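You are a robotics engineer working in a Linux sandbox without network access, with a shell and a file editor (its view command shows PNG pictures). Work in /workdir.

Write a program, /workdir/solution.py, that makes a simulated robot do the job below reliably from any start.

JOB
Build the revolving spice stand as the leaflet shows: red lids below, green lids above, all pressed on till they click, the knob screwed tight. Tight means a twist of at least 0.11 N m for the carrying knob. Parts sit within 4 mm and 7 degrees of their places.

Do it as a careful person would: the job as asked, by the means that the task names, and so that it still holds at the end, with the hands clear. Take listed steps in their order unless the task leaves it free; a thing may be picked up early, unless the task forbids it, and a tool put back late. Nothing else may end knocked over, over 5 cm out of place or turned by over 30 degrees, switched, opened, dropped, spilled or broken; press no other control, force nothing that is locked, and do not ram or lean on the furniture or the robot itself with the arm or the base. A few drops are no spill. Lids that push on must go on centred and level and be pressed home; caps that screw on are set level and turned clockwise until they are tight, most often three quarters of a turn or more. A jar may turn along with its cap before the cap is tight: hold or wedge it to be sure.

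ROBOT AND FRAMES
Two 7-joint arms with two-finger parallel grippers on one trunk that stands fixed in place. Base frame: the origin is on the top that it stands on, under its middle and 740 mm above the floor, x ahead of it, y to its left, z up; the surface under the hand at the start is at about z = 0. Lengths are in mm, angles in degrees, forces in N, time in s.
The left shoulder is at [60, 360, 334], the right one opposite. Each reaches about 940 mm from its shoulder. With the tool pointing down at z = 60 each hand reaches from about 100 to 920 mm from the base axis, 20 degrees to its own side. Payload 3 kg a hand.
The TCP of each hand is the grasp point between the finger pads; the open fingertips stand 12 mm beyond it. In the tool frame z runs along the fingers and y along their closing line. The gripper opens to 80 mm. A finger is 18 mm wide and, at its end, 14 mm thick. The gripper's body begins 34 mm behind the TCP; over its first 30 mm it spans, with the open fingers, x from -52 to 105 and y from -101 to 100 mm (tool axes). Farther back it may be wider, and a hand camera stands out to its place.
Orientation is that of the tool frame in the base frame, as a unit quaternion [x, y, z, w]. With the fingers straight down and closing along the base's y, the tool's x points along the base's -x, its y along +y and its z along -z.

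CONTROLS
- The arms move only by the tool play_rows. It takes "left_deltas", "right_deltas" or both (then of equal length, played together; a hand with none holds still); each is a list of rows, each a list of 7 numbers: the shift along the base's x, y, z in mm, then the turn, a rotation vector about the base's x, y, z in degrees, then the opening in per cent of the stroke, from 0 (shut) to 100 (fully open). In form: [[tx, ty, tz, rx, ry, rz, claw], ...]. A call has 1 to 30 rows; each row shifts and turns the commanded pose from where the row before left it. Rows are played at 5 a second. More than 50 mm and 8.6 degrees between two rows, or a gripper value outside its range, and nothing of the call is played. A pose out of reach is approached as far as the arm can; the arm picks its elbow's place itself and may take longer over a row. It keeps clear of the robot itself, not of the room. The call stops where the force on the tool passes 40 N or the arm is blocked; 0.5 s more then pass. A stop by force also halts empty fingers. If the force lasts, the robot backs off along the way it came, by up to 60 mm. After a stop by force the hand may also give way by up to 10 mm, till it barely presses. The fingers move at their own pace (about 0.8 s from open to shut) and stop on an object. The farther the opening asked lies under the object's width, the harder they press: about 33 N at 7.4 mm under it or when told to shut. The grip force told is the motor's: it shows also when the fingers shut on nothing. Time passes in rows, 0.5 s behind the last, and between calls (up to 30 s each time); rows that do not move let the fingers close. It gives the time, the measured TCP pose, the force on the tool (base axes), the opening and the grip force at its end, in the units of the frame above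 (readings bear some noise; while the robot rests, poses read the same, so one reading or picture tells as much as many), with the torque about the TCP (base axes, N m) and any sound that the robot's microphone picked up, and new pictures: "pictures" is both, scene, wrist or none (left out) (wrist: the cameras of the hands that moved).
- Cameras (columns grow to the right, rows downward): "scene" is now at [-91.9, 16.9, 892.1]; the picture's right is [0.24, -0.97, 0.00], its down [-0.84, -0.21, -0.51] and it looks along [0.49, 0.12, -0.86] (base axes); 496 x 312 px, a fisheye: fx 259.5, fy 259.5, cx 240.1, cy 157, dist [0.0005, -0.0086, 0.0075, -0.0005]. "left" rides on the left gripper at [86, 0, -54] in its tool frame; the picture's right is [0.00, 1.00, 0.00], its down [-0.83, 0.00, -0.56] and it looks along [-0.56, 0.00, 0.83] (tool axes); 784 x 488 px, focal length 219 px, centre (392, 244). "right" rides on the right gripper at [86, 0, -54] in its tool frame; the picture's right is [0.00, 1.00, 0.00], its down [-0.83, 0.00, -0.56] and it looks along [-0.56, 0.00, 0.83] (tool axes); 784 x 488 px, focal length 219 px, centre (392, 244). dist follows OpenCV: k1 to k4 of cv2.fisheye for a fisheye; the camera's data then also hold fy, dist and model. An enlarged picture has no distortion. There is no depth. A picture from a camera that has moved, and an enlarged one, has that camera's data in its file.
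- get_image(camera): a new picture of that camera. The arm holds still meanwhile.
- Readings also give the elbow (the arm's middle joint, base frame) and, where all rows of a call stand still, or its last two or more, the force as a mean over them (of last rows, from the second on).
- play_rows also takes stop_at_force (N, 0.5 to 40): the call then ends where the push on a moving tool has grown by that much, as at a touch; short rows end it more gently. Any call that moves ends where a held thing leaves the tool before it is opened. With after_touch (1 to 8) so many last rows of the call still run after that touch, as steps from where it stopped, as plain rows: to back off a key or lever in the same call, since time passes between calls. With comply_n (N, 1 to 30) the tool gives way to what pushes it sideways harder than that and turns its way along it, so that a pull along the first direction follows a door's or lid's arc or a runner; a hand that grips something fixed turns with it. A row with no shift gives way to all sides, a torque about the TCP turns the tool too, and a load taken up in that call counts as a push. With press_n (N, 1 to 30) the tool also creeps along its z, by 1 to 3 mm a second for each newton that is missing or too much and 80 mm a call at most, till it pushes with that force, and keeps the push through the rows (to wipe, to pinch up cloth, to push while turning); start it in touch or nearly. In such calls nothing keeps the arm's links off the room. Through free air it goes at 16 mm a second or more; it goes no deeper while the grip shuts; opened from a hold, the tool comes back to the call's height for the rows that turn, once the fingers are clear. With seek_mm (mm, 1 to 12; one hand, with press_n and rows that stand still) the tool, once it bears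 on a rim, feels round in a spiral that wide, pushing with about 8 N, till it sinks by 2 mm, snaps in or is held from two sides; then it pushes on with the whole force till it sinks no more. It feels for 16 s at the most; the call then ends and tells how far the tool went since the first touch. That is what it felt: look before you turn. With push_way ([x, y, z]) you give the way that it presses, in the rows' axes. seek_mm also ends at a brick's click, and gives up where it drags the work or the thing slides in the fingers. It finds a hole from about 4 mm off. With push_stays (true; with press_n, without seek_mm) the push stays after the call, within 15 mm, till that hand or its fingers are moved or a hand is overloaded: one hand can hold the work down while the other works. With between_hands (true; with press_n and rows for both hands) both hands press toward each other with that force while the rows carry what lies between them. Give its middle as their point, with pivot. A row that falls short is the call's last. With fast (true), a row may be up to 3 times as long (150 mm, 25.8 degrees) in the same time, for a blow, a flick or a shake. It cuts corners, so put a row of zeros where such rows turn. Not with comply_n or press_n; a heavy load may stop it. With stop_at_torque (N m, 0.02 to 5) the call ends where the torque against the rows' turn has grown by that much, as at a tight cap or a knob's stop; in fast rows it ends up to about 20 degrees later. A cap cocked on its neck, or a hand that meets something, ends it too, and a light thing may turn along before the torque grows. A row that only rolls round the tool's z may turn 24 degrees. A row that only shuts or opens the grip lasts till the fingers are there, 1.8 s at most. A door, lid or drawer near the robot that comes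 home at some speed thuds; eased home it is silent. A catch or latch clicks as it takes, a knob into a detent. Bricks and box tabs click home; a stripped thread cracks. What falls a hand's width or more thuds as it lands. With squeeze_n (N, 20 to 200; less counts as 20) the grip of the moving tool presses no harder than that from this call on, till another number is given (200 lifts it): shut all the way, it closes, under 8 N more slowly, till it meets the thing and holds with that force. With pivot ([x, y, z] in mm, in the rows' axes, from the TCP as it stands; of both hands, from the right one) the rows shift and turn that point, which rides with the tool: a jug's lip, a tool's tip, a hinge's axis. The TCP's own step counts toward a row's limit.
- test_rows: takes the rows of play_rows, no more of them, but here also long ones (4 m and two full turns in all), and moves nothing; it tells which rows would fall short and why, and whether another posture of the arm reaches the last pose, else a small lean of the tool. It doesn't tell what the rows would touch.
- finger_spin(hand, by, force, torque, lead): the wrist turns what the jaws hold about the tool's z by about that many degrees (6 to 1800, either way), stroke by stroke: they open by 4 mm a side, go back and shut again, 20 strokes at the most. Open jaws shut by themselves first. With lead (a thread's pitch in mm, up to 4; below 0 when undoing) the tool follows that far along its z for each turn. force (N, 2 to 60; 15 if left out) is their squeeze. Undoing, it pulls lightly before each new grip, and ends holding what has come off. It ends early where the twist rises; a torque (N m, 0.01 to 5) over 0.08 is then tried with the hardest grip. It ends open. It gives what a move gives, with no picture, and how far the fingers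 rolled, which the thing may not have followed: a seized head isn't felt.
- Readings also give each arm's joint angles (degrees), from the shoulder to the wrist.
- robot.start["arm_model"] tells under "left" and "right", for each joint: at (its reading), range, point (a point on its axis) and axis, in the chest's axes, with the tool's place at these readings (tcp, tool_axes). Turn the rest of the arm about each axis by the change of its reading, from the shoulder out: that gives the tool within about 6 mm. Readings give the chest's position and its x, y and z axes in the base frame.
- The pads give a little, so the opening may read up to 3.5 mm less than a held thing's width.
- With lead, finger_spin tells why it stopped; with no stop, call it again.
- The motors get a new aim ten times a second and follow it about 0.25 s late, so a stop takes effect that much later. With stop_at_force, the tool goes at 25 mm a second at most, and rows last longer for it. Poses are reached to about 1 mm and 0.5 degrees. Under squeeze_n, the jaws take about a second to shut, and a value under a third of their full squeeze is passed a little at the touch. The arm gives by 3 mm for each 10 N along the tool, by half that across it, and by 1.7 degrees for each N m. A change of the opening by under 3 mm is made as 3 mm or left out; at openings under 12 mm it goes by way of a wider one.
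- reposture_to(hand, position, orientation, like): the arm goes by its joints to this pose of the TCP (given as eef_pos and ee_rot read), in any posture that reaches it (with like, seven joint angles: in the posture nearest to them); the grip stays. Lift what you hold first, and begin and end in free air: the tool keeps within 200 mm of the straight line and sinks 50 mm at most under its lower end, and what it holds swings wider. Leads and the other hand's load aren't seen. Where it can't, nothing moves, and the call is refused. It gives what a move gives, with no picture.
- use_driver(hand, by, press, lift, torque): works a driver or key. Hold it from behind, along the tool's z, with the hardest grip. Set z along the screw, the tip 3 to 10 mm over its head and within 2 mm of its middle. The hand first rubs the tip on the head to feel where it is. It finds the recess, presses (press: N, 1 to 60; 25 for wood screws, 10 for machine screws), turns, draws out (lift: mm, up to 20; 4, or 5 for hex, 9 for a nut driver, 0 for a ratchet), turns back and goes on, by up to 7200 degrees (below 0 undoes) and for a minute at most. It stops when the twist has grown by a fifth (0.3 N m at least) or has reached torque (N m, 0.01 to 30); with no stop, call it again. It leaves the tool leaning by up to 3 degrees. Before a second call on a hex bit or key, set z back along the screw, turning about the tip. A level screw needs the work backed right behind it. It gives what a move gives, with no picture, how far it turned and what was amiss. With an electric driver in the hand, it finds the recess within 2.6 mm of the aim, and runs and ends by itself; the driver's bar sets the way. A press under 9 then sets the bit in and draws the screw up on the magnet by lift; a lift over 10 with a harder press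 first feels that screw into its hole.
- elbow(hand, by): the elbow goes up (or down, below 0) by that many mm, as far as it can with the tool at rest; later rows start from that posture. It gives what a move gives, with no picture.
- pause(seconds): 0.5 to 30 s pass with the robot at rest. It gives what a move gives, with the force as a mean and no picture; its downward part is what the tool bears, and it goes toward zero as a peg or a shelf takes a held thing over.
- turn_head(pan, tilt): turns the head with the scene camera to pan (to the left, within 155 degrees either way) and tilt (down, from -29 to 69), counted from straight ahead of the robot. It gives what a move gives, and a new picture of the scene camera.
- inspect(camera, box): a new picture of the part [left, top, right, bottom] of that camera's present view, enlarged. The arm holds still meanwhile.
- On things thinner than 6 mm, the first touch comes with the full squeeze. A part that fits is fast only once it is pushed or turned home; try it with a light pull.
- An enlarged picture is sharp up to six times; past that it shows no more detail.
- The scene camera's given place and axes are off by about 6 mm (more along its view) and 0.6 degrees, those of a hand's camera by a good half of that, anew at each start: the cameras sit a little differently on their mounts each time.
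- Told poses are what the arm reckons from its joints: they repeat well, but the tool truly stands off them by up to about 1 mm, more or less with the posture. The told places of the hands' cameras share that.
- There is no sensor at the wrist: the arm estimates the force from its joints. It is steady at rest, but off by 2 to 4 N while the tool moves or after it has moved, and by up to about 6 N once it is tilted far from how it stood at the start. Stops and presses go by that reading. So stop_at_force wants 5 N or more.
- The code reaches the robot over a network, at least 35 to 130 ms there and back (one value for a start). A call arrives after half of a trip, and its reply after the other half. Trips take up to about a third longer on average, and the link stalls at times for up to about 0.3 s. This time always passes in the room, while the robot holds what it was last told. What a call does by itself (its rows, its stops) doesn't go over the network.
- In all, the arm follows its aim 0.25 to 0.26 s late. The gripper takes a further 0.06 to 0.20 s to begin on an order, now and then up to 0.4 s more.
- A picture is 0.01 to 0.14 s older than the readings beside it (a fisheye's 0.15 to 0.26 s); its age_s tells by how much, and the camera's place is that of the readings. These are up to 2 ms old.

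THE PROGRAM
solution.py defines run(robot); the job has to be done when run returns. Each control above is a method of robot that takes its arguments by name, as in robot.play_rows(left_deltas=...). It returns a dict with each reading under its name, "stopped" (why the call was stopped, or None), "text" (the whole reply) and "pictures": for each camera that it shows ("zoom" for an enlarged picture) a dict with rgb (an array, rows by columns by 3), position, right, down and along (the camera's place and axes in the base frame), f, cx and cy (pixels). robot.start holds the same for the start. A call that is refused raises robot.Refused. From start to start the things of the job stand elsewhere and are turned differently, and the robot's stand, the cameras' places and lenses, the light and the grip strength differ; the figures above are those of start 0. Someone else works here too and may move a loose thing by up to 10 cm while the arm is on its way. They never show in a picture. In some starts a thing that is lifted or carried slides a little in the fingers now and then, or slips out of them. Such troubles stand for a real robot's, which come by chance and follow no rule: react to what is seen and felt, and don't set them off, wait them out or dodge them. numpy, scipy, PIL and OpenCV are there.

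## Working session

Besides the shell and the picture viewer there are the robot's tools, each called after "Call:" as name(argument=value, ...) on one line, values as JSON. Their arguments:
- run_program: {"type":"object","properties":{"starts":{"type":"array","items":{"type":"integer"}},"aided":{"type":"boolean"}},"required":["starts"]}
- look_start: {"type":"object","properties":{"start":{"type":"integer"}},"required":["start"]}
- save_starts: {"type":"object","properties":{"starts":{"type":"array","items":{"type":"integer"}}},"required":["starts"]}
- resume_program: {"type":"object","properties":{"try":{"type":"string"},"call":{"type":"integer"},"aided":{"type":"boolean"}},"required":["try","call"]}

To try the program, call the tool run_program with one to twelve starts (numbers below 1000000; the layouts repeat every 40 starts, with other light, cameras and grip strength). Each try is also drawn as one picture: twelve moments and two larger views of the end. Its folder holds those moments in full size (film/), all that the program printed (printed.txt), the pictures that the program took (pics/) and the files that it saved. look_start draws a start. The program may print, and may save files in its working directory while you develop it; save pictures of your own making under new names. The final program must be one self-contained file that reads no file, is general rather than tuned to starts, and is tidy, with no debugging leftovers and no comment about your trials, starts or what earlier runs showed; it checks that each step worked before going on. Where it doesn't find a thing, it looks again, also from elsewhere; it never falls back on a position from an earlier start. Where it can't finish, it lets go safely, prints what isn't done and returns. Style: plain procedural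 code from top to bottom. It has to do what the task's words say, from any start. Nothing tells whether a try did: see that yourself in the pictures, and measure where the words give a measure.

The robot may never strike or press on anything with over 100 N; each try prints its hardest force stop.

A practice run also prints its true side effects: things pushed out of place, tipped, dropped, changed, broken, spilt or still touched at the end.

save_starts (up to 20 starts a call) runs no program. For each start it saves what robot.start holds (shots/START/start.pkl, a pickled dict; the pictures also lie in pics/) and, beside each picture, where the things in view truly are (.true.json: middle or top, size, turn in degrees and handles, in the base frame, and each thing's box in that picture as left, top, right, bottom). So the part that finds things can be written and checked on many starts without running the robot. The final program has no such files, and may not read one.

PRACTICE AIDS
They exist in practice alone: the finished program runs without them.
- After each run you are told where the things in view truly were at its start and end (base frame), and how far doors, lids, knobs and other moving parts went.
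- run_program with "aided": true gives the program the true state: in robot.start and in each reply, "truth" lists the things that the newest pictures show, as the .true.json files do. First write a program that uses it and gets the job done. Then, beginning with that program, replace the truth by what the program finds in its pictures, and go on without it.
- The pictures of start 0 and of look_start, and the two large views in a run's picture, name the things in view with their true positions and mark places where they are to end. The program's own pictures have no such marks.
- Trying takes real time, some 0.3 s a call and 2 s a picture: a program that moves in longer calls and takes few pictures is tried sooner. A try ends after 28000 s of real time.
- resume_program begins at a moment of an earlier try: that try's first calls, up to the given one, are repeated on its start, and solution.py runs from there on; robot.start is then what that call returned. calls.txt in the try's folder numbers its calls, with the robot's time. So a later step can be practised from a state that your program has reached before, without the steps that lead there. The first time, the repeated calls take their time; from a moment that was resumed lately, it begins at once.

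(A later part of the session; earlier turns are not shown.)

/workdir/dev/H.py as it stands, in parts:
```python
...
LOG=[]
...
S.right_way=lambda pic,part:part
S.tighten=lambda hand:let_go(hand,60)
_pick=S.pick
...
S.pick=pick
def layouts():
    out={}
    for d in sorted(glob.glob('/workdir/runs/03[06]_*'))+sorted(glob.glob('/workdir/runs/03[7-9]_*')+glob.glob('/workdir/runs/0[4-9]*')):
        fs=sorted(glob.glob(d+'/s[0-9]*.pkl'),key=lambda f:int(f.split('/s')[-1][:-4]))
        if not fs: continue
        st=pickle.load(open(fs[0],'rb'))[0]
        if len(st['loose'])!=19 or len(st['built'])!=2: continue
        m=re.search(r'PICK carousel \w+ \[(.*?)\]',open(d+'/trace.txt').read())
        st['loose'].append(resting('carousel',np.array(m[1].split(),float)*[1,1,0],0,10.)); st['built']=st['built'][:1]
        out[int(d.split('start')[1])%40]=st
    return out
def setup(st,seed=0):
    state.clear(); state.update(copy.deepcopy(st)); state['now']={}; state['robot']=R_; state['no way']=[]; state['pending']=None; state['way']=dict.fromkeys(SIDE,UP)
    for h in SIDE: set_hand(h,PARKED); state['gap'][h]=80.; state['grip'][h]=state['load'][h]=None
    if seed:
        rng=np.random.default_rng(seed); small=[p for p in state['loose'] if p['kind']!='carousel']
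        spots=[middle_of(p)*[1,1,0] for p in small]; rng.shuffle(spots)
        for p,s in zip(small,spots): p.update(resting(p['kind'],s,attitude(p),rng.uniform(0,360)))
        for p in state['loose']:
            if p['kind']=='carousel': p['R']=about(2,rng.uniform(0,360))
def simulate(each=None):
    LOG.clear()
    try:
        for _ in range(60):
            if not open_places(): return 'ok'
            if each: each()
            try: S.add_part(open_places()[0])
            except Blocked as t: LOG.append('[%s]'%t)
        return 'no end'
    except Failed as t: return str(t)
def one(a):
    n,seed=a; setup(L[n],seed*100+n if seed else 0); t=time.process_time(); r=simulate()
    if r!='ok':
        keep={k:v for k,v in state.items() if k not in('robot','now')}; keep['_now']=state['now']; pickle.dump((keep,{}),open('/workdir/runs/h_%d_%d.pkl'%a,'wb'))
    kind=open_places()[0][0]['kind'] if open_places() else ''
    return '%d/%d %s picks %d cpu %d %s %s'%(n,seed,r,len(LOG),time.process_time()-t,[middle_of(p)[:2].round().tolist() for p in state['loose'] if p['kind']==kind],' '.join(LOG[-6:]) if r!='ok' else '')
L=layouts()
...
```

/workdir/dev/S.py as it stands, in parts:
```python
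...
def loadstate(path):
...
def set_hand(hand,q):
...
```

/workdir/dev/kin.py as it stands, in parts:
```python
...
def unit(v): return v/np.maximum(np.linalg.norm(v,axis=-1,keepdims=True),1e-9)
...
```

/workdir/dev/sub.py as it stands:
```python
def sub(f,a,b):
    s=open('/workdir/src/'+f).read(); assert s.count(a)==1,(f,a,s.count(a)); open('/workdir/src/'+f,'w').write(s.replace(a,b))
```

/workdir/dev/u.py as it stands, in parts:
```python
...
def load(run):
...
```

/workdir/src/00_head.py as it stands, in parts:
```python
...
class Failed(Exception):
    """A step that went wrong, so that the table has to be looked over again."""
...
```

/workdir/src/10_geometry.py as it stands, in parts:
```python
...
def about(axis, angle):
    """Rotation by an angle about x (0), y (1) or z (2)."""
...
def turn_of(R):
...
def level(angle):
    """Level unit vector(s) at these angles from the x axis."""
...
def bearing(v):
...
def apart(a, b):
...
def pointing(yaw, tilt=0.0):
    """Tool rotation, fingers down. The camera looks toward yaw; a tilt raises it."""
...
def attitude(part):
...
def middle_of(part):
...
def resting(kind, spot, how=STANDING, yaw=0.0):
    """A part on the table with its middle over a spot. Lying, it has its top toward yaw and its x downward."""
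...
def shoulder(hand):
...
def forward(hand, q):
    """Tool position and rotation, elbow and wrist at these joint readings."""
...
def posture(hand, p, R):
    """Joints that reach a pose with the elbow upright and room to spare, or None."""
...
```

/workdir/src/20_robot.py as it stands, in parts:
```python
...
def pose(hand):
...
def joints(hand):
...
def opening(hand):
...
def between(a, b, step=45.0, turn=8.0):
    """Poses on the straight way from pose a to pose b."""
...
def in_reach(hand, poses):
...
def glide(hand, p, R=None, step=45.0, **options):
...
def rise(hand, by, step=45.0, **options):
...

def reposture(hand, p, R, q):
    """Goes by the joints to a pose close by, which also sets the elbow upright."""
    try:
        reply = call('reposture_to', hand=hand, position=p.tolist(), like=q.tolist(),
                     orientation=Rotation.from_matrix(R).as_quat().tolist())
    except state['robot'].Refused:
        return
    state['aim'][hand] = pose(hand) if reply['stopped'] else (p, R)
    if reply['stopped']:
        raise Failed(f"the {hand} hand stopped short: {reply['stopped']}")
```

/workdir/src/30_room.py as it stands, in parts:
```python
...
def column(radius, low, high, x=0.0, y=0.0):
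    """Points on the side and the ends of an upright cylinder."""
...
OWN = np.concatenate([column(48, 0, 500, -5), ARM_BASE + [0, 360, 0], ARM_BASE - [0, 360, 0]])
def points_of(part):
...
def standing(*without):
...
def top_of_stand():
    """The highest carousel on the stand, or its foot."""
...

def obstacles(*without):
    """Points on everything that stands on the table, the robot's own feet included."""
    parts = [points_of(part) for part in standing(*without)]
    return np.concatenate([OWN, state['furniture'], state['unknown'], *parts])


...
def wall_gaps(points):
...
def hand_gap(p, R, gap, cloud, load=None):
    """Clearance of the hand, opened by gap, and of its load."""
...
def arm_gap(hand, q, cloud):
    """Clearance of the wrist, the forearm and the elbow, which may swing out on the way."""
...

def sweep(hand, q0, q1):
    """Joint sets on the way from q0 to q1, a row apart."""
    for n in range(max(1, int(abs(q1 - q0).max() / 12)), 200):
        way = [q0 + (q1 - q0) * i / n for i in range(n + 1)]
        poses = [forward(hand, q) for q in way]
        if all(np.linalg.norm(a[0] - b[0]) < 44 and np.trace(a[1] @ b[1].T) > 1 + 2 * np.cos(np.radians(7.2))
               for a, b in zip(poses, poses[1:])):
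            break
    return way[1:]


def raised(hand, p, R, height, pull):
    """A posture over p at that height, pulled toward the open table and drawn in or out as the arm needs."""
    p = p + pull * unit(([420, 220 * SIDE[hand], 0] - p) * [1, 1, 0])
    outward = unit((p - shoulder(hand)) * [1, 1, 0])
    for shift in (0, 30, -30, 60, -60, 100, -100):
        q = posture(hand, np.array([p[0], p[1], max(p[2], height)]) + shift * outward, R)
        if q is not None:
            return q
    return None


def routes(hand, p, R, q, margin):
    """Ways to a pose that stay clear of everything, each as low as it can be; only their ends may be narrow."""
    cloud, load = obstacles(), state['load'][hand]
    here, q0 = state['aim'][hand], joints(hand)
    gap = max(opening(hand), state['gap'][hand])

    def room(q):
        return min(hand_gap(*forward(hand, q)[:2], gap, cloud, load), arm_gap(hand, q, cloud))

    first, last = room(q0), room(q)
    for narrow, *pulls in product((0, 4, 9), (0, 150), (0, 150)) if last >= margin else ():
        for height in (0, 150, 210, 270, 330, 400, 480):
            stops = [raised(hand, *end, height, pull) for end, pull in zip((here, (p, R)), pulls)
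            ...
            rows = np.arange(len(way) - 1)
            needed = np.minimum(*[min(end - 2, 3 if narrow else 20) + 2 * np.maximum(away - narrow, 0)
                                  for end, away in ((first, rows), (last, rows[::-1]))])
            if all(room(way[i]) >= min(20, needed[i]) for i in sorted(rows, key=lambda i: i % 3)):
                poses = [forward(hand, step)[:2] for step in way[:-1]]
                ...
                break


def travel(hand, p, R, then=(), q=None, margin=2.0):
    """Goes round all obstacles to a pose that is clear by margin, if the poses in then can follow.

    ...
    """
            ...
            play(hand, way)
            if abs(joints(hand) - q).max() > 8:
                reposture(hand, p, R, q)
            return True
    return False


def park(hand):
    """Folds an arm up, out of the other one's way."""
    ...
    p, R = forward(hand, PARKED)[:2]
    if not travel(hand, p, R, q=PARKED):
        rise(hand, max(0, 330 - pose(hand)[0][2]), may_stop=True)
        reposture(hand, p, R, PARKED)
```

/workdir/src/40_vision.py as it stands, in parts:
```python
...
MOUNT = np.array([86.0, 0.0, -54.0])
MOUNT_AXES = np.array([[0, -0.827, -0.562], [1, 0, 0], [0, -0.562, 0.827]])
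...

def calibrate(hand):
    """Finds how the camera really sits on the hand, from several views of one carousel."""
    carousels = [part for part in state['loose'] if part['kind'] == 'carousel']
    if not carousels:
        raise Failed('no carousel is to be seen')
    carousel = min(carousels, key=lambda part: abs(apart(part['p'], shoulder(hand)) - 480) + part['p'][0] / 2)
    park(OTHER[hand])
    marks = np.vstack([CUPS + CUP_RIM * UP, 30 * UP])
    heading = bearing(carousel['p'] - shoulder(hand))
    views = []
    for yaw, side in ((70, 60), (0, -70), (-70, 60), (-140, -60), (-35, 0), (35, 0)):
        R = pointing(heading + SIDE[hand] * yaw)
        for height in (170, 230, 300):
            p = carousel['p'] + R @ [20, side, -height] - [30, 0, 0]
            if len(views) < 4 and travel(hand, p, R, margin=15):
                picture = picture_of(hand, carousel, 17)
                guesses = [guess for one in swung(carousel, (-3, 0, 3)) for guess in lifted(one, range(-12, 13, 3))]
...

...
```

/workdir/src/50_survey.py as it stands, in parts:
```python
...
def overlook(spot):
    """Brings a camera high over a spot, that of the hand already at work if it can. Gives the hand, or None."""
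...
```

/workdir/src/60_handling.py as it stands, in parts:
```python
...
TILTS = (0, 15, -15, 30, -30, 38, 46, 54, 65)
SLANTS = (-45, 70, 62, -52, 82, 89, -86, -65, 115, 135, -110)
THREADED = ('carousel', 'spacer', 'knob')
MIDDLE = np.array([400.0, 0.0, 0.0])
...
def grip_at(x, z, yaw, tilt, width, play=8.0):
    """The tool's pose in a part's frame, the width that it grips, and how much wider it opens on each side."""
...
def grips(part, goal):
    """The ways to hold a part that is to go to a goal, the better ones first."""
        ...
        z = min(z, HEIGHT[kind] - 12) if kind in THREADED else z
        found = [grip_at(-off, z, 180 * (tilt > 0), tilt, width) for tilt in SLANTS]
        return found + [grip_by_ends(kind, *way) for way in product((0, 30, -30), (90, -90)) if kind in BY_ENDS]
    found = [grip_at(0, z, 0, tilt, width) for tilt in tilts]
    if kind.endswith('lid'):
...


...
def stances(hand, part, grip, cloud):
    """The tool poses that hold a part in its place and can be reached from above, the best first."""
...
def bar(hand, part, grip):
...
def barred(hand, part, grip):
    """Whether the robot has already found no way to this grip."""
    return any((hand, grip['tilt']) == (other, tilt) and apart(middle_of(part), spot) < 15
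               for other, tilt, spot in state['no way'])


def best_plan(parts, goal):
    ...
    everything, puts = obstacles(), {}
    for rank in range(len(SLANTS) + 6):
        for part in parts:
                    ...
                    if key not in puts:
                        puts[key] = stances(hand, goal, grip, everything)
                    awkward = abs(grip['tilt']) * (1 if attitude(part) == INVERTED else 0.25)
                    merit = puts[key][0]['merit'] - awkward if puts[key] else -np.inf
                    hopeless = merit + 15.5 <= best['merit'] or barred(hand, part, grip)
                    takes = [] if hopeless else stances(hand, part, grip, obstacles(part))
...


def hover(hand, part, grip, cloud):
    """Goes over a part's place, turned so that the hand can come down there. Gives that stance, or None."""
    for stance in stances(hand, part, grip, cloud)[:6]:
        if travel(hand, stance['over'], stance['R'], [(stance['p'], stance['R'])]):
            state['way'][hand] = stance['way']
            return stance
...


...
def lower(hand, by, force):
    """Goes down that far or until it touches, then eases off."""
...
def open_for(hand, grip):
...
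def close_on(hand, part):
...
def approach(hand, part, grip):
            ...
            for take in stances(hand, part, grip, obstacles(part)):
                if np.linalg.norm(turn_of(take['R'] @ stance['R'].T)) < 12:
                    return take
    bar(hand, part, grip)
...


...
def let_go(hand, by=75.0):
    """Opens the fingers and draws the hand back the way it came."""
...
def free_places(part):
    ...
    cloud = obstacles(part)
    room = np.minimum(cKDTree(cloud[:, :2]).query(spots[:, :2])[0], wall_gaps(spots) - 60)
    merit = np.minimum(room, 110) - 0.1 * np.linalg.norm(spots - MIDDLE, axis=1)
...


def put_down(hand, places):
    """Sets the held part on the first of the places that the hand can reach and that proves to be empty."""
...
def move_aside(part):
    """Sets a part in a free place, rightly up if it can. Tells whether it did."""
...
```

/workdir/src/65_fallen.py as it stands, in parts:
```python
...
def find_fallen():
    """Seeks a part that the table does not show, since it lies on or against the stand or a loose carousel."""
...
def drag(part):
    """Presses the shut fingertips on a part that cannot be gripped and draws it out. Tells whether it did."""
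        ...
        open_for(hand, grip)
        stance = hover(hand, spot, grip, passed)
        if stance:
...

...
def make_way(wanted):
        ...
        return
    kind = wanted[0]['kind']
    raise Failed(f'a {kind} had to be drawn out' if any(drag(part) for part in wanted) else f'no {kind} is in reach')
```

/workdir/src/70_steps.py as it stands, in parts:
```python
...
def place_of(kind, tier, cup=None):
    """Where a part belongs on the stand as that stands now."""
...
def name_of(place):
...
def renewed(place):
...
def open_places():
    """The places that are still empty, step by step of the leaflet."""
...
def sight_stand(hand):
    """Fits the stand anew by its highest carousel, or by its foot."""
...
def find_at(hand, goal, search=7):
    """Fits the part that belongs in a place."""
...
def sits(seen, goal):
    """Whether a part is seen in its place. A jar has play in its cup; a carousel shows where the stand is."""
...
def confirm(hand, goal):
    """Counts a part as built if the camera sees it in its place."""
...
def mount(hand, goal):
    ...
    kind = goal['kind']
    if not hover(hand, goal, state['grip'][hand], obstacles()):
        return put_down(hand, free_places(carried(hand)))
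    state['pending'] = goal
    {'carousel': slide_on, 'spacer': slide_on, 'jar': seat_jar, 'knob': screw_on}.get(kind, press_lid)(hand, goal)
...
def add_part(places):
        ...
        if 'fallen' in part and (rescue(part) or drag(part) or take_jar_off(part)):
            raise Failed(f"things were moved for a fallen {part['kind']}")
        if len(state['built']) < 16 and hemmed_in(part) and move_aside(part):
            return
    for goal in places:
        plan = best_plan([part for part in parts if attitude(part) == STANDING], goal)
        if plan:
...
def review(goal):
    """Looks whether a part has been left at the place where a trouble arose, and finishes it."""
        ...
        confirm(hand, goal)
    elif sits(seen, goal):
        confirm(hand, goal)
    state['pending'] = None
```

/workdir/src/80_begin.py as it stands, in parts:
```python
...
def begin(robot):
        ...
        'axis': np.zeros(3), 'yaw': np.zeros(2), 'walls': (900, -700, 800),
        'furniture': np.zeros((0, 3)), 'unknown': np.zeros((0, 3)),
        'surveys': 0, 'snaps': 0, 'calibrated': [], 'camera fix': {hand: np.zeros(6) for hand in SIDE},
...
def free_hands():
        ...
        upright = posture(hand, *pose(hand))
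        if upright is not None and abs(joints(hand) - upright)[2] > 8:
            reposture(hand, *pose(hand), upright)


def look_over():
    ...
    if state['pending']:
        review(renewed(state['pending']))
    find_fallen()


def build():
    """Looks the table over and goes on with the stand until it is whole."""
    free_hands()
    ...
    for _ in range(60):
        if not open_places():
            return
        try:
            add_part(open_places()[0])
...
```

```bash
cd /workdir/dev; cat > e.py <<'EOF'
from sub import sub
s=open('/workdir/src/20_robot.py').read()
i=s.index('\n\ndef reposture('); open('/workdir/src/20_robot.py','w').write(s[:i])
sub('30_room.py','''def sweep(hand, q0, q1):''','''def clearance(hand, q, cloud):
    gap = max(opening(hand), state['gap'][hand])
    return min(hand_gap(*forward(hand, q)[:2], gap, cloud, state['load'][hand]), arm_gap(hand, q, cloud))


def sweep(hand, q0, q1):''')
sub('30_room.py','''def raised(hand, p, R, height, pull):''','''def reposture(hand, p, R, q):
    """Goes by the joints to a pose, which also sets the elbow upright, if the way is clear. Tells whether it did."""
    cloud, q0 = obstacles(), joints(hand)
    narrowest = min(clearance(hand, q0, cloud), clearance(hand, q, cloud), 14) - 3
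    if any(clearance(hand, step, cloud) < narrowest for step in sweep(hand, q0, q)):
        return False
    try:
        reply = call('reposture_to', hand=hand, position=p.tolist(), like=q.tolist(),
                     orientation=Rotation.from_matrix(R).as_quat().tolist())
    except state['robot'].Refused:
        return False
    state['aim'][hand] = pose(hand) if reply['stopped'] else (p, R)
    if reply['stopped']:
        raise Failed(f"the {hand} hand stopped short: {reply['stopped']}")
    return True


def unfold(hand):
    """Gets an arm out of an awkward posture, to the nearest upright one high over the table that it has a way to."""
    spots = [shoulder(hand) + far * level(way) + z * UP
             for far, way, z in product((330, 450), range(-90, 91, 30), (0, 120))]
    postures = [posture(hand, p, pointing(yaw, tilt)) for p, yaw, tilt in product(spots, range(0, 360, 60), (0, 40))]
    postures = [q for q in postures if q is not None and clearance(hand, q, obstacles()) > 25]
    postures.sort(key=lambda q: np.linalg.norm(q - joints(hand)))
    return any(reposture(hand, *forward(hand, q)[:2], q) for q in postures)


def raised(hand, p, R, height, pull):''')
sub('30_room.py','''    cloud, load = obstacles(), state['load'][hand]
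    here, q0 = state['aim'][hand], joints(hand)
    gap = max(opening(hand), state['gap'][hand])

    def room(q):
        return min(hand_gap(*forward(hand, q)[:2], gap, cloud, load), arm_gap(hand, q, cloud))

    first, last = room(q0), room(q)
''','''    cloud, here, q0 = obstacles(), state['aim'][hand], joints(hand)
    first, last = clearance(hand, q0, cloud), clearance(hand, q, cloud)
''')
sub('30_room.py','''if all(room(way[i]) >= min(20, needed[i]) for''','''if all(clearance(hand, way[i], cloud) >= min(20, needed[i]) for''')
EOF
python3 e.py; cat > q.py <<'EOF'
from S import *
import S,time
loadstate('059_start26/failed_790.pkl')
q0=np.array([105.9, 54.0, -112.7, 171.5, 52.4, 86.1, -16.5]); set_hand('right',q0); state['gap']['right']=2; state['now']['right_opening']=2
class R_:
    class Refused(Exception): pass
state['robot']=R_
ok=[]
def call(c,**k): ok.append((np.round(k['position']),np.round(k['like']))); raise R_.Refused
S.call=call
t=time.time(); print(clearance('right',q0,obstacles()),unfold('right'),time.time()-t,len(ok)); print(*ok[:4],sep='\n')
EOF
python3 q.py
```

```text
-3.260712212170546 False 13.223431825637817 112
(array([ 510., -360.,  334.]), array([-13.,  -1.,  -0., 120.,  28.,  90.,  40.]))
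(array([ 346., -525.,  334.]), array([-21., -14.,  -0., 133., -14.,  99., -19.]))
(array([ 510., -360.,  454.]), array([-14.,  -4.,  -0., 107.,  29., 105.,  47.]))
(array([ 450., -585.,  334.]), array([-23.,   6.,   0., 109., -15., 101., -21.]))
```

```bash
cd /workdir; cat > solution.py <<'EOF'
def run(robot):
    for by in (100, 300):
        r = robot.elbow(hand='right', by=by)
        print(r['t'], r['right_eef_pos'], r['right_joint angles'], r['right_elbow'], r['stopped'], [l for l in r['text'].split('\n') if not l.startswith(('left', 'right_', 'chest', 'head', 't:'))])
EOF
```

```text
(no output)
```

Call:
resume_program(try="057_start26", call=803)

```text
start 26: the program ran to its end; ended at 993 s after 2 calls; force stops 0; side effects: none; picture: runs/062_start26/film.png
truly, at the start (base frame, mm): spice stand foot middle [359.0, -226.0, 81.0], turned -172.0 degrees; jar carousel middle [485.0, -40.0, 15.0], turned -90.0 degrees; spice jar middle [273.0, -35.0, 34.0], turned 20.0 degrees; spice jar middle [261.0, 126.0, 34.0], turned 126.0 degrees; spice jar middle [565.0, 120.0, 34.0], turned 69.0 degrees; spice jar middle [453.0, 270.0, 34.0], turned 167.0 degrees; jar carousel middle [595.0, -334.0, 15.0], turned 176.0 degrees; spice jar middle [339.0, -402.0, 34.0], turned 72.0 degrees; spice jar middle [234.0, -378.0, 34.0], turned 153.0 degrees; spice jar middle [552.0, -498.0, 34.0], turned -40.0 degrees; spice jar middle [475.0, -546.0, 34.0], turned -148.0 degrees; spacer tube middle [242.0, -121.0, 35.0], turned -3.0 degrees; jar lid middle [207.0, -253.0, 9.0], turned -119.0 degrees; jar lid middle [165.0, -165.0, 9.0], turned 111.0 degrees; jar lid middle [506.0, -199.0, 9.0], turned 120.0 degrees; jar lid middle [335.0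, -484.0, 9.0], turned -54.0 degrees
truly, at the end (base frame, mm): jar carousel middle [359.0, -226.0, 35.0], turned 167.0 degrees; spice jar middle [387.0, -271.0, 58.0], turned 94.0 degrees; spice jar middle [312.0, -254.0, 158.0], turned 66.0 degrees; spice jar middle [314.0, -255.0, 58.0], turned -32.0 degrees; spice jar middle [403.0, -197.0, 158.0], turned 109.0 degrees; jar carousel middle [358.0, -225.0, 135.0], turned 167.0 degrees; spice jar middle [331.0, -180.0, 58.0], turned 58.0 degrees; spice jar middle [386.0, -271.0, 158.0], turned 19.0 degrees; spice jar middle [405.0, -199.0, 58.0], turned -9.0 degrees; spice jar middle [329.0, -181.0, 158.0], turned -43.0 degrees; jar lid middle [331.0, -180.0, 91.0], turned -102.0 degrees; jar lid middle [314.0, -255.0, 91.0], turned 137.0 degrees; jar lid middle [405.0, -199.0, 91.0], turned 21.0 degrees; jar lid middle [329.0, -181.0, 191.0], turned -80.0 degrees; jar lid middle [403.0, -197.0, 191.0], turned 19.0 degrees; jar lid middle [386.0, -271.0, 191.0], turned -42.0 degrees
992.2 [242.1, -388.9, 151.1] [122.2, 37.0, -133.3, 173.7, 38.3, 71.6, -3.9] [34.1, -205.0, 619.9] None ['right hand out of reach, approached as far as the arm can: row 1']
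993.0 [242.2, -388.9, 151.2] [122.2, 37.0, -133.2, 173.7, 38.4, 71.6, -4.0] [33.0, -204.9, 620.0] None ['right hand out of reach, approached as far as the arm can: row 1']
```

```bash
cd /workdir/dev; grep -c "def unfold" ../src/30_room.py; grep -c "def things" ../src/30_room.py; cat > e.py <<'EOF'
from sub import sub
sub('30_room.py','''def obstacles(*without):
    """Points on everything that stands on the table, the robot's own feet included."""
    parts = [points_of(part) for part in standing(*without)]
    return np.concatenate([OWN, state['furniture'], state['unknown'], *parts])
''','''def things(*without):
    """Points on everything that stands on the table."""
    return np.concatenate([state['furniture'], state['unknown'], *map(points_of, standing(*without))])


def obstacles(*without):
    return np.concatenate([OWN, things(*without)])
''')
sub('30_room.py','''    cloud, q0 = obstacles(), joints(hand)
    narrowest''','''    cloud, q0 = things(), joints(hand)
    narrowest''')
sub('30_room.py','''    postures = [q for q in postures if q is not None and clearance(hand, q, obstacles()) > 25]
    postures.sort(key=lambda q: np.linalg.norm(q - joints(hand)))
    return any(reposture(hand, *forward(hand, q)[:2], q) for q in postures)
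''','''    postures = sorted((q for q in postures if q is not None), key=lambda q: np.linalg.norm(q - joints(hand)))
    cloud = obstacles()
    return any(clearance(hand, q, cloud) > 25 and reposture(hand, *forward(hand, q)[:2], q) for q in postures)
''')
sub('30_room.py','''2 * np.maximum(away - narrow, 0)
''','''2 * np.maximum(away - narrow * (end > 0), 0)
''')
sub('30_room.py','''            if abs(joints(hand) - q).max() > 8:
                reposture(hand, p, R, q)
''','''            if abs(joints(hand) - q).max() > 8 and not reposture(hand, p, R, q):
                call('elbow', hand=hand, by=300)
''')
sub('30_room.py','''    if not travel(hand, p, R, q=PARKED):
        rise(hand, max(0, 330 - pose(hand)[0][2]), may_stop=True)
        reposture(hand, p, R, PARKED)
''','''    if not travel(hand, p, R, q=PARKED):
        if not unfold(hand):
            rise(hand, 60, may_stop=True)
        if not reposture(hand, p, R, PARKED) and not travel(hand, p, R, q=PARKED):
            raise Failed(f'the {hand} hand finds no way up')
''')
sub('80_begin.py','''        if upright is not None and abs(joints(hand) - upright)[2] > 8:
            reposture(hand, *pose(hand), upright)
''','''        if abs(joints(hand)[2]) > 8 and (upright is None or not reposture(hand, *pose(hand), upright)):
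            unfold(hand)
''')
# grips
sub('60_handling.py','SLANTS = (-45, 70, 62, -52, 82, 89, -86, -65, 115, 135, -110)','SLANTS = (-45, 70, 62, -52, 82, 89, -86, -65, 115, -110)')
sub('60_handling.py','''        found = [grip_at(-off, z, 180 * (tilt > 0), tilt, width) for tilt in SLANTS]
''','''        found = [grip_at(-off, z, 180 * (tilt > 0), tilt, width) for tilt in SLANTS]
        found.append(grip_at(-5, HEIGHT[kind] / 3, 180, 135, 2 * PIECES[kind][0][0]))
''')
sub('60_handling.py','for rank in range(len(SLANTS) + 6):','for rank in range(len(SLANTS) + 7):')
sub('60_handling.py','''def hover(hand, part, grip, cloud):
    """Goes over a part's place, turned so that the hand can come down there. Gives that stance, or None."""
    for stance in stances(hand, part, grip, cloud)[:6]:
        if travel(hand, stance['over'], stance['R'], [(stance['p'], stance['R'])]):
''','''def hover(hand, part, grip, cloud, onward=np.zeros(3)):
    """Goes over a part's place, turned so that the hand can come down there and shift onward.

    Gives that stance, or None.
    """
    found = stances(hand, part, grip, cloud)
    for stance in [one for one in found if posture(hand, one['p'] + onward, one['R']) is not None][:6]:
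        down = stance['p'], stance['R']
        if travel(hand, stance['over'], stance['R'], [down] + between(down, (down[0] + onward, down[1]))):
''')
sub('60_handling.py','''                if np.linalg.norm(turn_of(take['R'] @ stance['R'].T)) < 12:
''','''                way = between(state['aim'][hand], (take['p'], take['R']))
                if np.linalg.norm(turn_of(take['R'] @ stance['R'].T)) < 12 and in_reach(hand, way):
''')
sub('65_fallen.py','stance = hover(hand, spot, grip, passed)','stance = hover(hand, spot, grip, passed, shift)')
# calibration
sub('40_vision.py','''def calibrate(hand):
    """Finds how the camera really sits on the hand, from several views of one carousel."""
    carousels = [part for part in state['loose'] if part['kind'] == 'carousel']
    if not carousels:
        raise Failed('no carousel is to be seen')
    carousel = min(carousels, key=lambda part: abs(apart(part['p'], shoulder(hand)) - 480) + part['p'][0] / 2)
    park(OTHER[hand])
    marks = np.vstack([CUPS + CUP_RIM * UP, 30 * UP])
    heading = bearing(carousel['p'] - shoulder(hand))
    views = []
    for yaw, side in ((70, 60), (0, -70), (-70, 60), (-140, -60), (-35, 0), (35, 0)):
        R = pointing(heading + SIDE[hand] * yaw)
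        for height in (170, 230, 300):
            p = carousel['p'] + R @ [20, side, -height] - [30, 0, 0]
            if len(views) < 4 and travel(hand, p, R, margin=15):
''','''def viewpoints(hand, carousel):
    """For each turn of the hand, the clear poses from which it sees a carousel, as (awkwardness, p, R)."""
    cloud, turns = obstacles(), []
    inward = unit([430, 220 * SIDE[hand], 0] - carousel['p'])
    for yaw, side in ((70, 60), (0, -70), (-70, 60), (-140, -60), (-35, 0), (35, 0)):
        R = pointing(bearing(carousel['p'] - shoulder(hand)) + SIDE[hand] * yaw)
        poses = []
        for pull, height in product((0, 60, 120, 180), (170, 230, 300)):
            p = carousel['p'] + R @ [20, side, -height] - [30, 0, 0] + pull * inward
            q = posture(hand, p, R)
            x, y, z = (carousel['p'] - p - R @ MOUNT) @ R @ MOUNT_AXES
            if q is not None and abs(x) < z and -0.65 * z < y < 0.15 * z and clearance(hand, q, cloud) > 15:
                poses.append((pull + height - 170, p, R))
        turns.append(poses[:4])
    return turns


def calibrate(hand):
    """Finds how the camera really sits on the hand, from several views of one carousel, another after a failure."""
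    def awkwardness(part):
        ways = sorted(poses[0][0] if poses else 1000 for poses in viewpoints(hand, part))
        return sum(ways[:4]) + abs(apart(part['p'], shoulder(hand)) - 480)

    carousels = sorted((part for part in state['loose'] if part['kind'] == 'carousel'), key=awkwardness)
    if not carousels:
        raise Failed('no carousel is to be seen')
    carousel = carousels[(state['surveys'] - 1) // 2 % len(carousels)]
    park(OTHER[hand])
    marks = np.vstack([CUPS + CUP_RIM * UP, 30 * UP])
    views = []
    for poses in viewpoints(hand, carousel):
        for _, p, R in poses:
            if len(views) < 4 and travel(hand, p, R, margin=15):
''')
EOF
python3 e.py; python3 names.py; cat > q.py <<'EOF'
from S import *
for f in ('059_start21/failed_52.pkl','059_start22/first.pkl','059_start23/first.pkl','059_start26/first.pkl'):
    loadstate(f)
    for c in [p for p in state['loose'] if p['kind']=='carousel']+([resting('carousel',np.array(s,float)) for s in ((170,100,0),(230,330,0),(560,600,0),(400,520,0))] if '21' in f else []):
        print(f[4:11],c['p'][:2].round(),*[(h,[p[0][0] if p else None for p in viewpoints(h,c)]) for h in SIDE])
EOF
python3 q.py
```

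```text
1
0
undefined set() unused set() long [] lines 1879 blank3 0
start21 [688.  38.] ('left', [0, 0, 60, 0, 0, 0]) ('right', [0, 0, 0, 0, 0, 0])
start21 [487. 359.] ('left', [0, 0, 0, 0, 0, 0]) ('right', [120, 60, 0, 120, 60, 60])
start21 [170. 100.] ('left', [None, 250, 0, 130, 130, 130]) ('right', [180, 60, 120, 180, 180, 120])
start21 [230. 330.] ('left', [310, 250, 190, 310, 250, 250]) ('right', [180, 60, 60, 250, 120, 120])
start21 [560. 600.] ('left', [0, 0, 0, 0, 0, 0]) ('right', [None, None, None, None, None, None])
start21 [400. 520.] ('left', [130, 0, 0, 0, 0, 0]) ('right', [None, 310, 120, None, 310, 240])
start22 [ 492. -129.] ('left', [0, 0, 0, 0, 0, 0]) ('right', [0, 0, 0, 0, 0, 0])
start22 [491. 251.] ('left', [0, 0, 0, 0, 0, 0]) ('right', [0, 0, 0, 0, 0, 0])
start23 [624.  63.] ('left', [0, 0, 0, 0, 0, 0]) ('right', [0, 0, 0, 0, 0, 0])
start23 [495. 336.] ('left', [0, 0, 0, 0, 0, 0]) ('right', [120, 0, 0, 120, 0, 0])
start26 [486. -40.] ('left', [0, 0, 0, 0, 0, 0]) ('right', [0, 0, 0, 0, 0, 0])
start26 [ 595. -334.] ('left', [60, 60, 240, 60, 60, 60]) ('right', [0, 0, 0, 0, 0, 0])
```

```bash
cd /workdir/dev; cat > q.py <<'EOF'
from S import *
from multiprocessing import Pool
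def worst(a):
    loadstate('059_start22/first.pkl'); state['loose']=[]; state['unknown']=np.zeros((0,3)); state['axis']=np.array([*a,0.])
    w=99
    for yaw in (0,30,60):
        state['yaw'][:]=yaw; state['built']=[place_of('foot',0)]
        for places in open_places():
            if places[0]['kind'] in ('red lid','jar') and len(places)==4 and (places[0]['kind'],places[0]['tier'])!=('jar',0) or places[0]['kind']=='green lid' or yaw==0:
              for g in places:
                cloud=obstacles(); best=-9
                for grip in grips(resting(g['kind'],np.zeros(3)),g):
                    for h in SIDE:
                        s=stances(h,g,grip,cloud)
                        if s: best=max(best,s[0]['merit']-0.25*abs(grip['tilt']))
                    if best>11: break
                w=min(w,best)
                if w<=-9: return w
            state['built']+=places
    return w
if __name__=='__main__':
    xs=range(180,701,40); ys=range(-440,561,50)
    loadstate('059_start22/first.pkl'); print(state['walls'],[ (y,round(state['furniture'][abs(state['furniture'][:,1]-y)<25,0].min(initial=999))) for y in ys])
    with Pool(2) as P: r=np.array(P.map(worst,[(x,y) for x in xs for y in ys])).reshape(len(xs),-1)
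    print('    ',' '.join('%4d'%y for y in ys))
    for x,row in zip(xs,r): print('%4d'%x,' '.join('   .' if v<=-9 else '%4d'%v for v in row))
EOF
time python3 q.py
```

```text
(np.float64(819.0), np.float64(-624.0), np.float64(820.0)) [(-440, 657), (-390, 657), (-340, 666), (-290, 999), (-240, 999), (-190, 999), (-140, 999), (-90, 999), (-40, 999), (10, 999), (60, 999), (110, 603), (160, 603), (210, 603), (260, 603), (310, 603), (360, 603), (410, 612), (460, 612), (510, 612), (560, 684)]
     -440 -390 -340 -290 -240 -190 -140  -90  -40   10   60  110  160  210  260  310  360  410  460  510  560
 180    .    .    .    .    .    .    .    .    .    .    .    .    .    .    .    .    .    .    .    .    .
 220    .    .    .    .    .    8    4    6    5    6    6    2    5    .    .    .    .    .    .    .    .
 260    .    .    .    .    5   10   10   10    9    8    9   10   10   10    .    .    .    .    .    .    .
 300    .    .    .    0   10   10   10   10   10   10   10   10   10   10   10    0    .    .    .    .    .
 340    .    .    5   10   10   10   10   10   10   10   10   10   10   10   10   10    1    .    .    .    .
 380    5    5    8   10   10   10   10   10   10   10   10   10   10   10   10    8    5    5    5   -2    8
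 420    8    7    7    9   10   10   10   10   10   10   10   10   10   10   10    9    8    8    8    8    9
 460    9    9    9   10   10   10   10   10   10   10   10   10   10   10   10    9    9    9    9    9   10
 500   10   10   10   10   10   10   10   10   10   10   10   10   10   10   10   10   10   10   10   10   10
 540   10   10   10   10   10   10   10   10   10   10   10   10    7    .    .    .    .    .    .   10   10
 580    .    .    .   10   10   10   10   10   10   10    .    .    .    .    .    .    .    .    .    .    .
 620    .    .    .    9   10   10   10   10   10    .    .    .    .    .    .    .    .    .    .    .    .
 660    .    .    .    .   10   10   10   10   10    .    .    .    .    .    .    .    .    .    .    .    .
 700    .    .    .    .    .    .    .    .    .    .    .    .    .    .    .    .    .    .    .    .    .
real	7m51.984s
user	15m11.093s
sys	0m0.118s
```

```bash
cd /workdir/dev; cat > ../src/67_site.py <<'EOF'


# -------------------------------------------------------- the stand's site

ROD_GRIPS = [grip_at(0, 148, 0, tilt, 8, 12) for tilt in TILTS]


def spare_room(spots):
    """How much more room than the hands need a stand would have on these spots."""
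    body = cdist(spots[:, :2], [[60, 360], [60, -360], [-20, 0]]).min(1)
    furniture = cdist(spots[:, :2], state['furniture'][::3, :2]).min(1, initial=999)
    return np.min([body - 300, furniture - 100, wall_gaps(spots) - 190, 330 - cdist(spots, [MIDDLE])[:, 0]], 0)


def in_lane(lane, points):
    """Whether the stand would come up against these points on its way along a lane."""
    distances = cdist(lane[:, :2], points[:, :2])
    return bool((distances.min(0) < np.minimum(90, distances[0] - 1)).any())


def lanes():
    """Straight ways to roomy sites, each with the loose parts that lie in it, the freest first."""
    spots = GRID[100:190:7, 222:394:7].reshape(-1, 3)
    bodies = [points_of(part) for part in state['loose']]
    fixed = np.concatenate([OWN, state['furniture'], state['unknown']])
    found = []
    for spot in spots[spare_room(spots) > 35]:
        lane = np.linspace(state['axis'], spot, 15)
        parts = [part for part, body in zip(state['loose'], bodies) if in_lane(lane, body)]
        if not in_lane(lane, fixed[fixed[:, 2] < 100]):
            trouble = sum(4 if part['kind'] == 'carousel' else 1 for part in parts)
            found.append((150 * trouble + apart(spot, state['axis']) + apart(spot, MIDDLE) / 2, lane, parts))
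    return [one[1:] for one in sorted(found, key=lambda one: one[0])]


def slide_stand(shift):
    """Takes the stand by its rod, lifts it just off the table and sets it down after a shift. Tells whether it did."""
    foot, others = state['built'][0], things(*state['built'])
    cloud = np.concatenate([obstacles(foot), others - shift / 2, others - shift])
    takes = [(stance['merit'] - abs(grip['tilt']) / 10, hand, grip)
             for grip, hand in product(ROD_GRIPS, SIDE) if not barred(hand, foot, grip)
             for stance in stances(hand, foot, grip, cloud)[:1]]
    for _, hand, grip in sorted(takes, key=lambda take: -take[0]):
        park(OTHER[hand])
        open_for(hand, grip)
        if not hover(hand, foot, grip, cloud, shift):
            continue
        sight_stand(hand)
        bar(hand, foot, grip)
        glide(hand, state['axis'] + grip['p'] + 40 * UP)
        rise(hand, -40, 15, stop_at_force=9)
        close_on(hand, foot)
        state['load'][hand] = None
        start = state['aim'][hand][0]
        rise(hand, 6, may_stop=True)
        glide(hand, start + shift + 6 * UP, step=10, may_stop=True, stop_at_force=12)
        lower(hand, 7, 6)
        state['axis'] = pose(hand)[0] * [1, 1, 0]
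        state['built'] = [renewed(part) for part in state['built']]
        let_go(hand, 60)
        return True
    return False


def relocate():
    """Clears a lane for a stand that is cramped, or slides it out along a clear one. Tells whether it did anything."""
    if top_of_stand()['tier'] > 0 or spare_room(state['axis'][None])[0] > 0:
        return False
    for lane, parts in lanes()[:12]:
        state['lane'] = np.concatenate([spot + column(80, 0, 0) for spot in lane])
        if any(move_aside(part) for part in parts):
            return True
        if not parts and slide_stand(lane[-1] - lane[0]):
            state['lane'] = np.zeros((0, 3))
            raise Failed('the stand had to be drawn out')
    return False
EOF
cat > e.py <<'EOF'
from sub import sub
sub('60_handling.py',"cKDTree(cloud[:, :2]).query(spots[:, :2])[0], wall_gaps(spots) - 60)","cKDTree(np.vstack([cloud, state['lane']])[:, :2]).query(spots[:, :2])[0], wall_gaps(spots) - 60)")
sub('60_handling.py','''(other, tilt) and apart(middle_of(part), spot) < 15''','''(other, tilt) and np.linalg.norm(middle_of(part) - spot) < 15''')
sub('60_handling.py','''puts[key] = stances(hand, goal, grip, everything)''','''puts[key] = [] if barred(hand, goal, grip) else stances(hand, goal, grip, everything)''')
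sub('70_steps.py','''obstacles()):
        return put_down(''','''obstacles()):
        bar(hand, goal, state['grip'][hand])
        return put_down(''')
sub('70_steps.py','''            raise Failed(f"things were moved for a fallen {part['kind']}")
        if len''','''            raise Failed(f"things were moved for a fallen {part['kind']}")
    if relocate():
        return
    for part in state['loose']:
        if len''')
sub('80_begin.py',"'furniture': np.zeros((0, 3)), 'unknown': np.zeros((0, 3)),","'furniture': np.zeros((0, 3)), 'unknown': np.zeros((0, 3)), 'lane': np.zeros((0, 3)),")
EOF
python3 e.py; python3 names.py
```

```text
undefined set() unused set() long [] lines 1959 blank3 0
```

```bash
cd /workdir/dev; cat > e.py <<'EOF'
from sub import sub
sub('60_handling.py','''    """Whether the robot has already found no way to this grip."""
    return any((hand''','''    """How often the robot has already found no way to this grip."""
    return sum((hand''')
sub('60_handling.py','''puts[key] = [] if barred(hand, goal, grip) else stances(hand, goal, grip, everything)''','''puts[key] = stances(hand, goal, grip, everything)''')
sub('60_handling.py','''                    awkward = abs(grip['tilt']) * (1 if attitude(part) == INVERTED else 0.25)
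''','''                    awkward = abs(grip['tilt']) * (1 if attitude(part) == INVERTED else 0.25)
                    awkward += 20 * barred(hand, goal, grip)
''')
sub('65_fallen.py','''    kind = wanted[0]['kind']
    raise Failed(f'a {kind} had to be drawn out' if any(drag(part) for part in wanted) else f'no {kind} is in reach')
''','''    if any(drag(part) for part in wanted):
        raise Failed(f"a {wanted[0]['kind']} had to be drawn out")
    state['no way'] = []
    raise Failed(f"no {wanted[0]['kind']} is in reach")
''')
sub('70_steps.py','''    elif sits(seen, goal):
        confirm(hand, goal)
    state['pending'] = None
''','''    elif sits(seen, goal):
        confirm(hand, goal)
    state['pending'] = None


def check_top():
    """Makes sure that none of the upper jars and lids has gone from its place."""
    unseen = [part for part in state['built'] if part['kind'] == 'green lid']
    gone = []
    for offset in ([-30, 0, 40], [60, 60, 40], [60, -60, 40]):
        hand = unseen and overlook(state['axis'] + offset)
        if hand:
            sight_stand(hand)
            unseen = [lid for lid in unseen if find_at(hand, renewed(lid))['match'] < 0.4]
            jars = [place_of('jar', 1, lid['cup']) for lid in unseen]
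            gone = unseen + [jar for jar in jars if find_at(hand, jar)['match'] < 0.35]
    if gone:
        state['built'] = [part for part in state['built'] if name_of(part) not in map(name_of, gone)]
        raise Failed(f"a {gone[-1]['kind']} has gone from the stand")
''')
sub('80_begin.py','''        review(renewed(state['pending']))
    find_fallen()
''','''        review(renewed(state['pending']))
    find_fallen()
    for place in open_places()[0] if open_places() else ():
        if not any(part['kind'] == place['kind'] for part in state['loose']):
            review(renewed(place))
''')
sub('80_begin.py','''        if not open_places():
            return
''','''        if not open_places():
            return check_top()
''')
EOF
python3 e.py; python3 names.py; sed -n 1,200p ../src/80_begin.py | sed -n 28,62p
```

```text
undefined set() unused set() long [] lines 1981 blank3 0
        if abs(joints(hand)[2]) > 8 and (upright is None or not reposture(hand, *pose(hand), upright)):
            unfold(hand)


def look_over():
    """Finds out where everything is and how far the stand is built."""
    shots = survey()
    if len(state['calibrated']) < 2:
        take_stock(shots, ['carousel'])
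    for hand in reversed(SIDE):
        if hand not in state['calibrated']:
            calibrate(hand)
    take_stock(shots, COUNT)
    if state['pending']:
        review(renewed(state['pending']))
    find_fallen()
    for place in open_places()[0] if open_places() else ():
        if not any(part['kind'] == place['kind'] for part in state['loose']):
            review(renewed(place))


def build():
    """Looks the table over and goes on with the stand until it is whole."""
    free_hands()
    look_over()
    for _ in range(60):
        if not open_places():
            return check_top()
        try:
            add_part(open_places()[0])
        except Blocked as trouble:
            print(f'Planning anew: {trouble}.')
    raise Failed('the work does not get on')
```

```bash
cd /workdir/dev; python3 - <<'EOF'
s=open('H.py').read()
i=s.index('def layouts():'); j=s.index('def setup(')
s=s[:i]+'''def layouts():
    out={}
    for f in sorted(glob.glob('/workdir/runs/*/first.pkl')+glob.glob('/workdir/dev/lay/*.pkl')):
        st=pickle.load(open(f,'rb'))[0]; st['lane']=np.zeros((0,3))
        if len(st['loose'])==20: out[int(re.search(r'start(\\d+)',f)[1])%40]=st
    return out
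def scatter(rng,radius,others):
    fixed=cKDTree(np.concatenate([OWN[OWN[:,2]<100],state['furniture']])[:,:2]); b,r,l=state['walls']; mid=(r+l-40)/2
    while True:
        p=np.array([rng.uniform(60,705),rng.uniform(mid-480,mid+480),0])
        if abs(p[1])<670 and (p[0]>170 or abs(p[1])<280) and fixed.query(p[:2])[0]>radius+28 and all(apart(p,q)>radius+w+28 for q,w in others): return p
'''+s[j:]
s=s.replace('''            if p['kind']=='carousel': p['R']=about(2,rng.uniform(0,360))
''','''            if p['kind']=='carousel': p['R']=about(2,rng.uniform(0,360))
        cars=[(p['p'],82) for p in state['loose'] if p['kind']=='carousel']
        while True:
            state['axis']=scatter(rng,68,cars)
            if seed%200>=100 or spare_room(state['axis'][None])[0]<25: break
        state['built']=[place_of('foot',0)]; state['a0']=state['axis'].round()[:2].tolist()
        for p in small:
            if apart(middle_of(p),state['axis'])<68+RADIUS[p['kind']]+28:
                p.update(resting(p['kind'],scatter(rng,30,cars+[(state['axis'],68)]+[(middle_of(o),25) for o in small if o is not p]),attitude(p),rng.uniform(0,360)))
''')
s=s.replace('''            except Blocked as t: LOG.append('[%s]'%t)
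''','''            except Blocked as t: LOG.append('[%s]'%t)
            except Failed as t:
                if 'drawn out' not in str(t) or 'stand' not in str(t): raise
                LOG.append('SLIDE'); state['slid']=state.get('slid',0)+1
                for p in state['loose']: p.pop('hemmed in',0); p.pop('moved',0)
''')
s=s.replace("setup(L[n],seed*100+n if seed else 0)","setup(L[n],seed*200+n if seed else 0)")
s=s.replace("return '%d/%d %s picks %d cpu %d %s %s'%(n,seed,r,","return '%d/%d %s %s->%s slid %s after %s picks %d cpu %d %s %s'%(n,seed,r,state.get('a0'),state['axis'].round()[:2].tolist(),state.get('slid',0),LOG.index('SLIDE') if 'SLIDE' in LOG else '-',")
s=s.replace("S.tighten=","S.check_top=lambda:None\nS.tighten=")
open('H.py','w').write(s)
EOF
mkdir -p lay; for n in 20 22 23 24 26; do cp ../runs/059_start$n/first.pkl lay/start$n.pkl; done; time python3 H.py 0 22,23; time python3 H.py 1,2
```

```text
22/0 the red lid did not click None->[321.0, 39.0] slid 1 after 1 picks 8 cpu 7 [[267.0, -75.0], [332.0, 349.0], [486.0, -453.0]] ca:l0 ja:l0 ja:r0 ja:l0 ja:r-15 re:l0
23/0 the red lid did not click None->[363.0, 207.0] slid 1 after 2 picks 9 cpu 8 [[159.0, -191.0], [352.0, -239.0], [333.0, 403.0]] ca:r0 ja:r0 ja:r0 ja:l0 ja:l-15 re:r0
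20/1 the red lid did not click [416.0, -417.0]->[300.0, -108.0] slid 1 after 2 picks 9 cpu 8 [[379.0, 350.0], [312.0, 180.0], [342.0, 75.0]] ca:l0 ja:l0 ja:l0 ja:l0 ja:r-15 re:l0
22/1 the red lid did not click [410.0, -363.0]->[426.0, -255.0] slid 1 after 1 picks 9 cpu 7 [[552.0, 30.0], [169.0, 244.0], [312.0, 179.0]] ca:l0 ja:l0 ja:l0 ja:r0 ja:l-15 re:l0
23/1 the red lid did not click [138.0, 118.0]->[300.0, 102.0] slid 1 after 2 picks 9 cpu 8 [[333.0, 403.0], [159.0, -191.0], [438.0, -21.0]] ca:r0 ja:r0 ja:r0 ja:r0 ja:r15 re:r0
24/1 the red lid did not click [433.0, -436.0]->[384.0, -255.0] slid 1 after 1 picks 8 cpu 7 [[599.0, -477.0], [703.0, -319.0], [236.0, 291.0]] ca:l0 ja:l0 ja:l0 ja:r0 ja:l-15 re:l0
26/1 the red lid did not click [327.0, -293.0]->[363.0, -213.0] slid 1 after 0 picks 7 cpu 5 [[540.0, -662.0], [551.0, -498.0], [240.0, -501.0]] ca:l0 ja:l0 ja:l0 ja:l0 ja:l-15 re:l0
20/2 the red lid did not click [75.0, 135.0]->[321.0, 39.0] slid 1 after 2 picks 9 cpu 8 [[293.0, -162.0], [381.0, -412.0], [56.0, -126.0]] ca:l0 ja:r0 ja:r0 ja:r0 ja:r-15 re:r0
22/2 the red lid did not click [318.0, 546.0]->[300.0, 123.0] slid 1 after 6 picks 15 cpu 19 [[268.0, -334.0], [308.0, -244.0], [454.0, -298.0]] ca:r0 ja:r0 ja:r0 ja:r0 ja:r-15 re:r0
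23/2 the red lid did not click [247.0, 420.0]->[363.0, 207.0] slid 1 after 2 picks 10 cpu 9 [[159.0, -191.0], [562.0, 667.0], [352.0, -239.0]] ca:r0 ja:r0 ja:r0 ja:r0 ja:r-15 re:r0
24/2 the red lid did not click [260.0, 390.0]->[321.0, 123.0] slid 1 after 2 picks 10 cpu 11 [[113.0, -156.0], [546.0, 436.0], [438.0, -21.0]] ca:r0 ja:r0 ja:r0 ja:r0 ja:r15 re:r0
26/2 the red lid did not click [456.0, -520.0]->[384.0, -234.0] slid 1 after 2 picks 9 cpu 9 [[207.0, -253.0], [302.0, -659.0], [342.0, 339.0]] ca:l0 ja:l0 ja:l0 ja:l0 ja:l-15 re:r0
real	0m8.956s
user	0m16.459s
sys	0m0.097s

real	0m50.952s
user	1m37.452s
sys	0m0.088s
```

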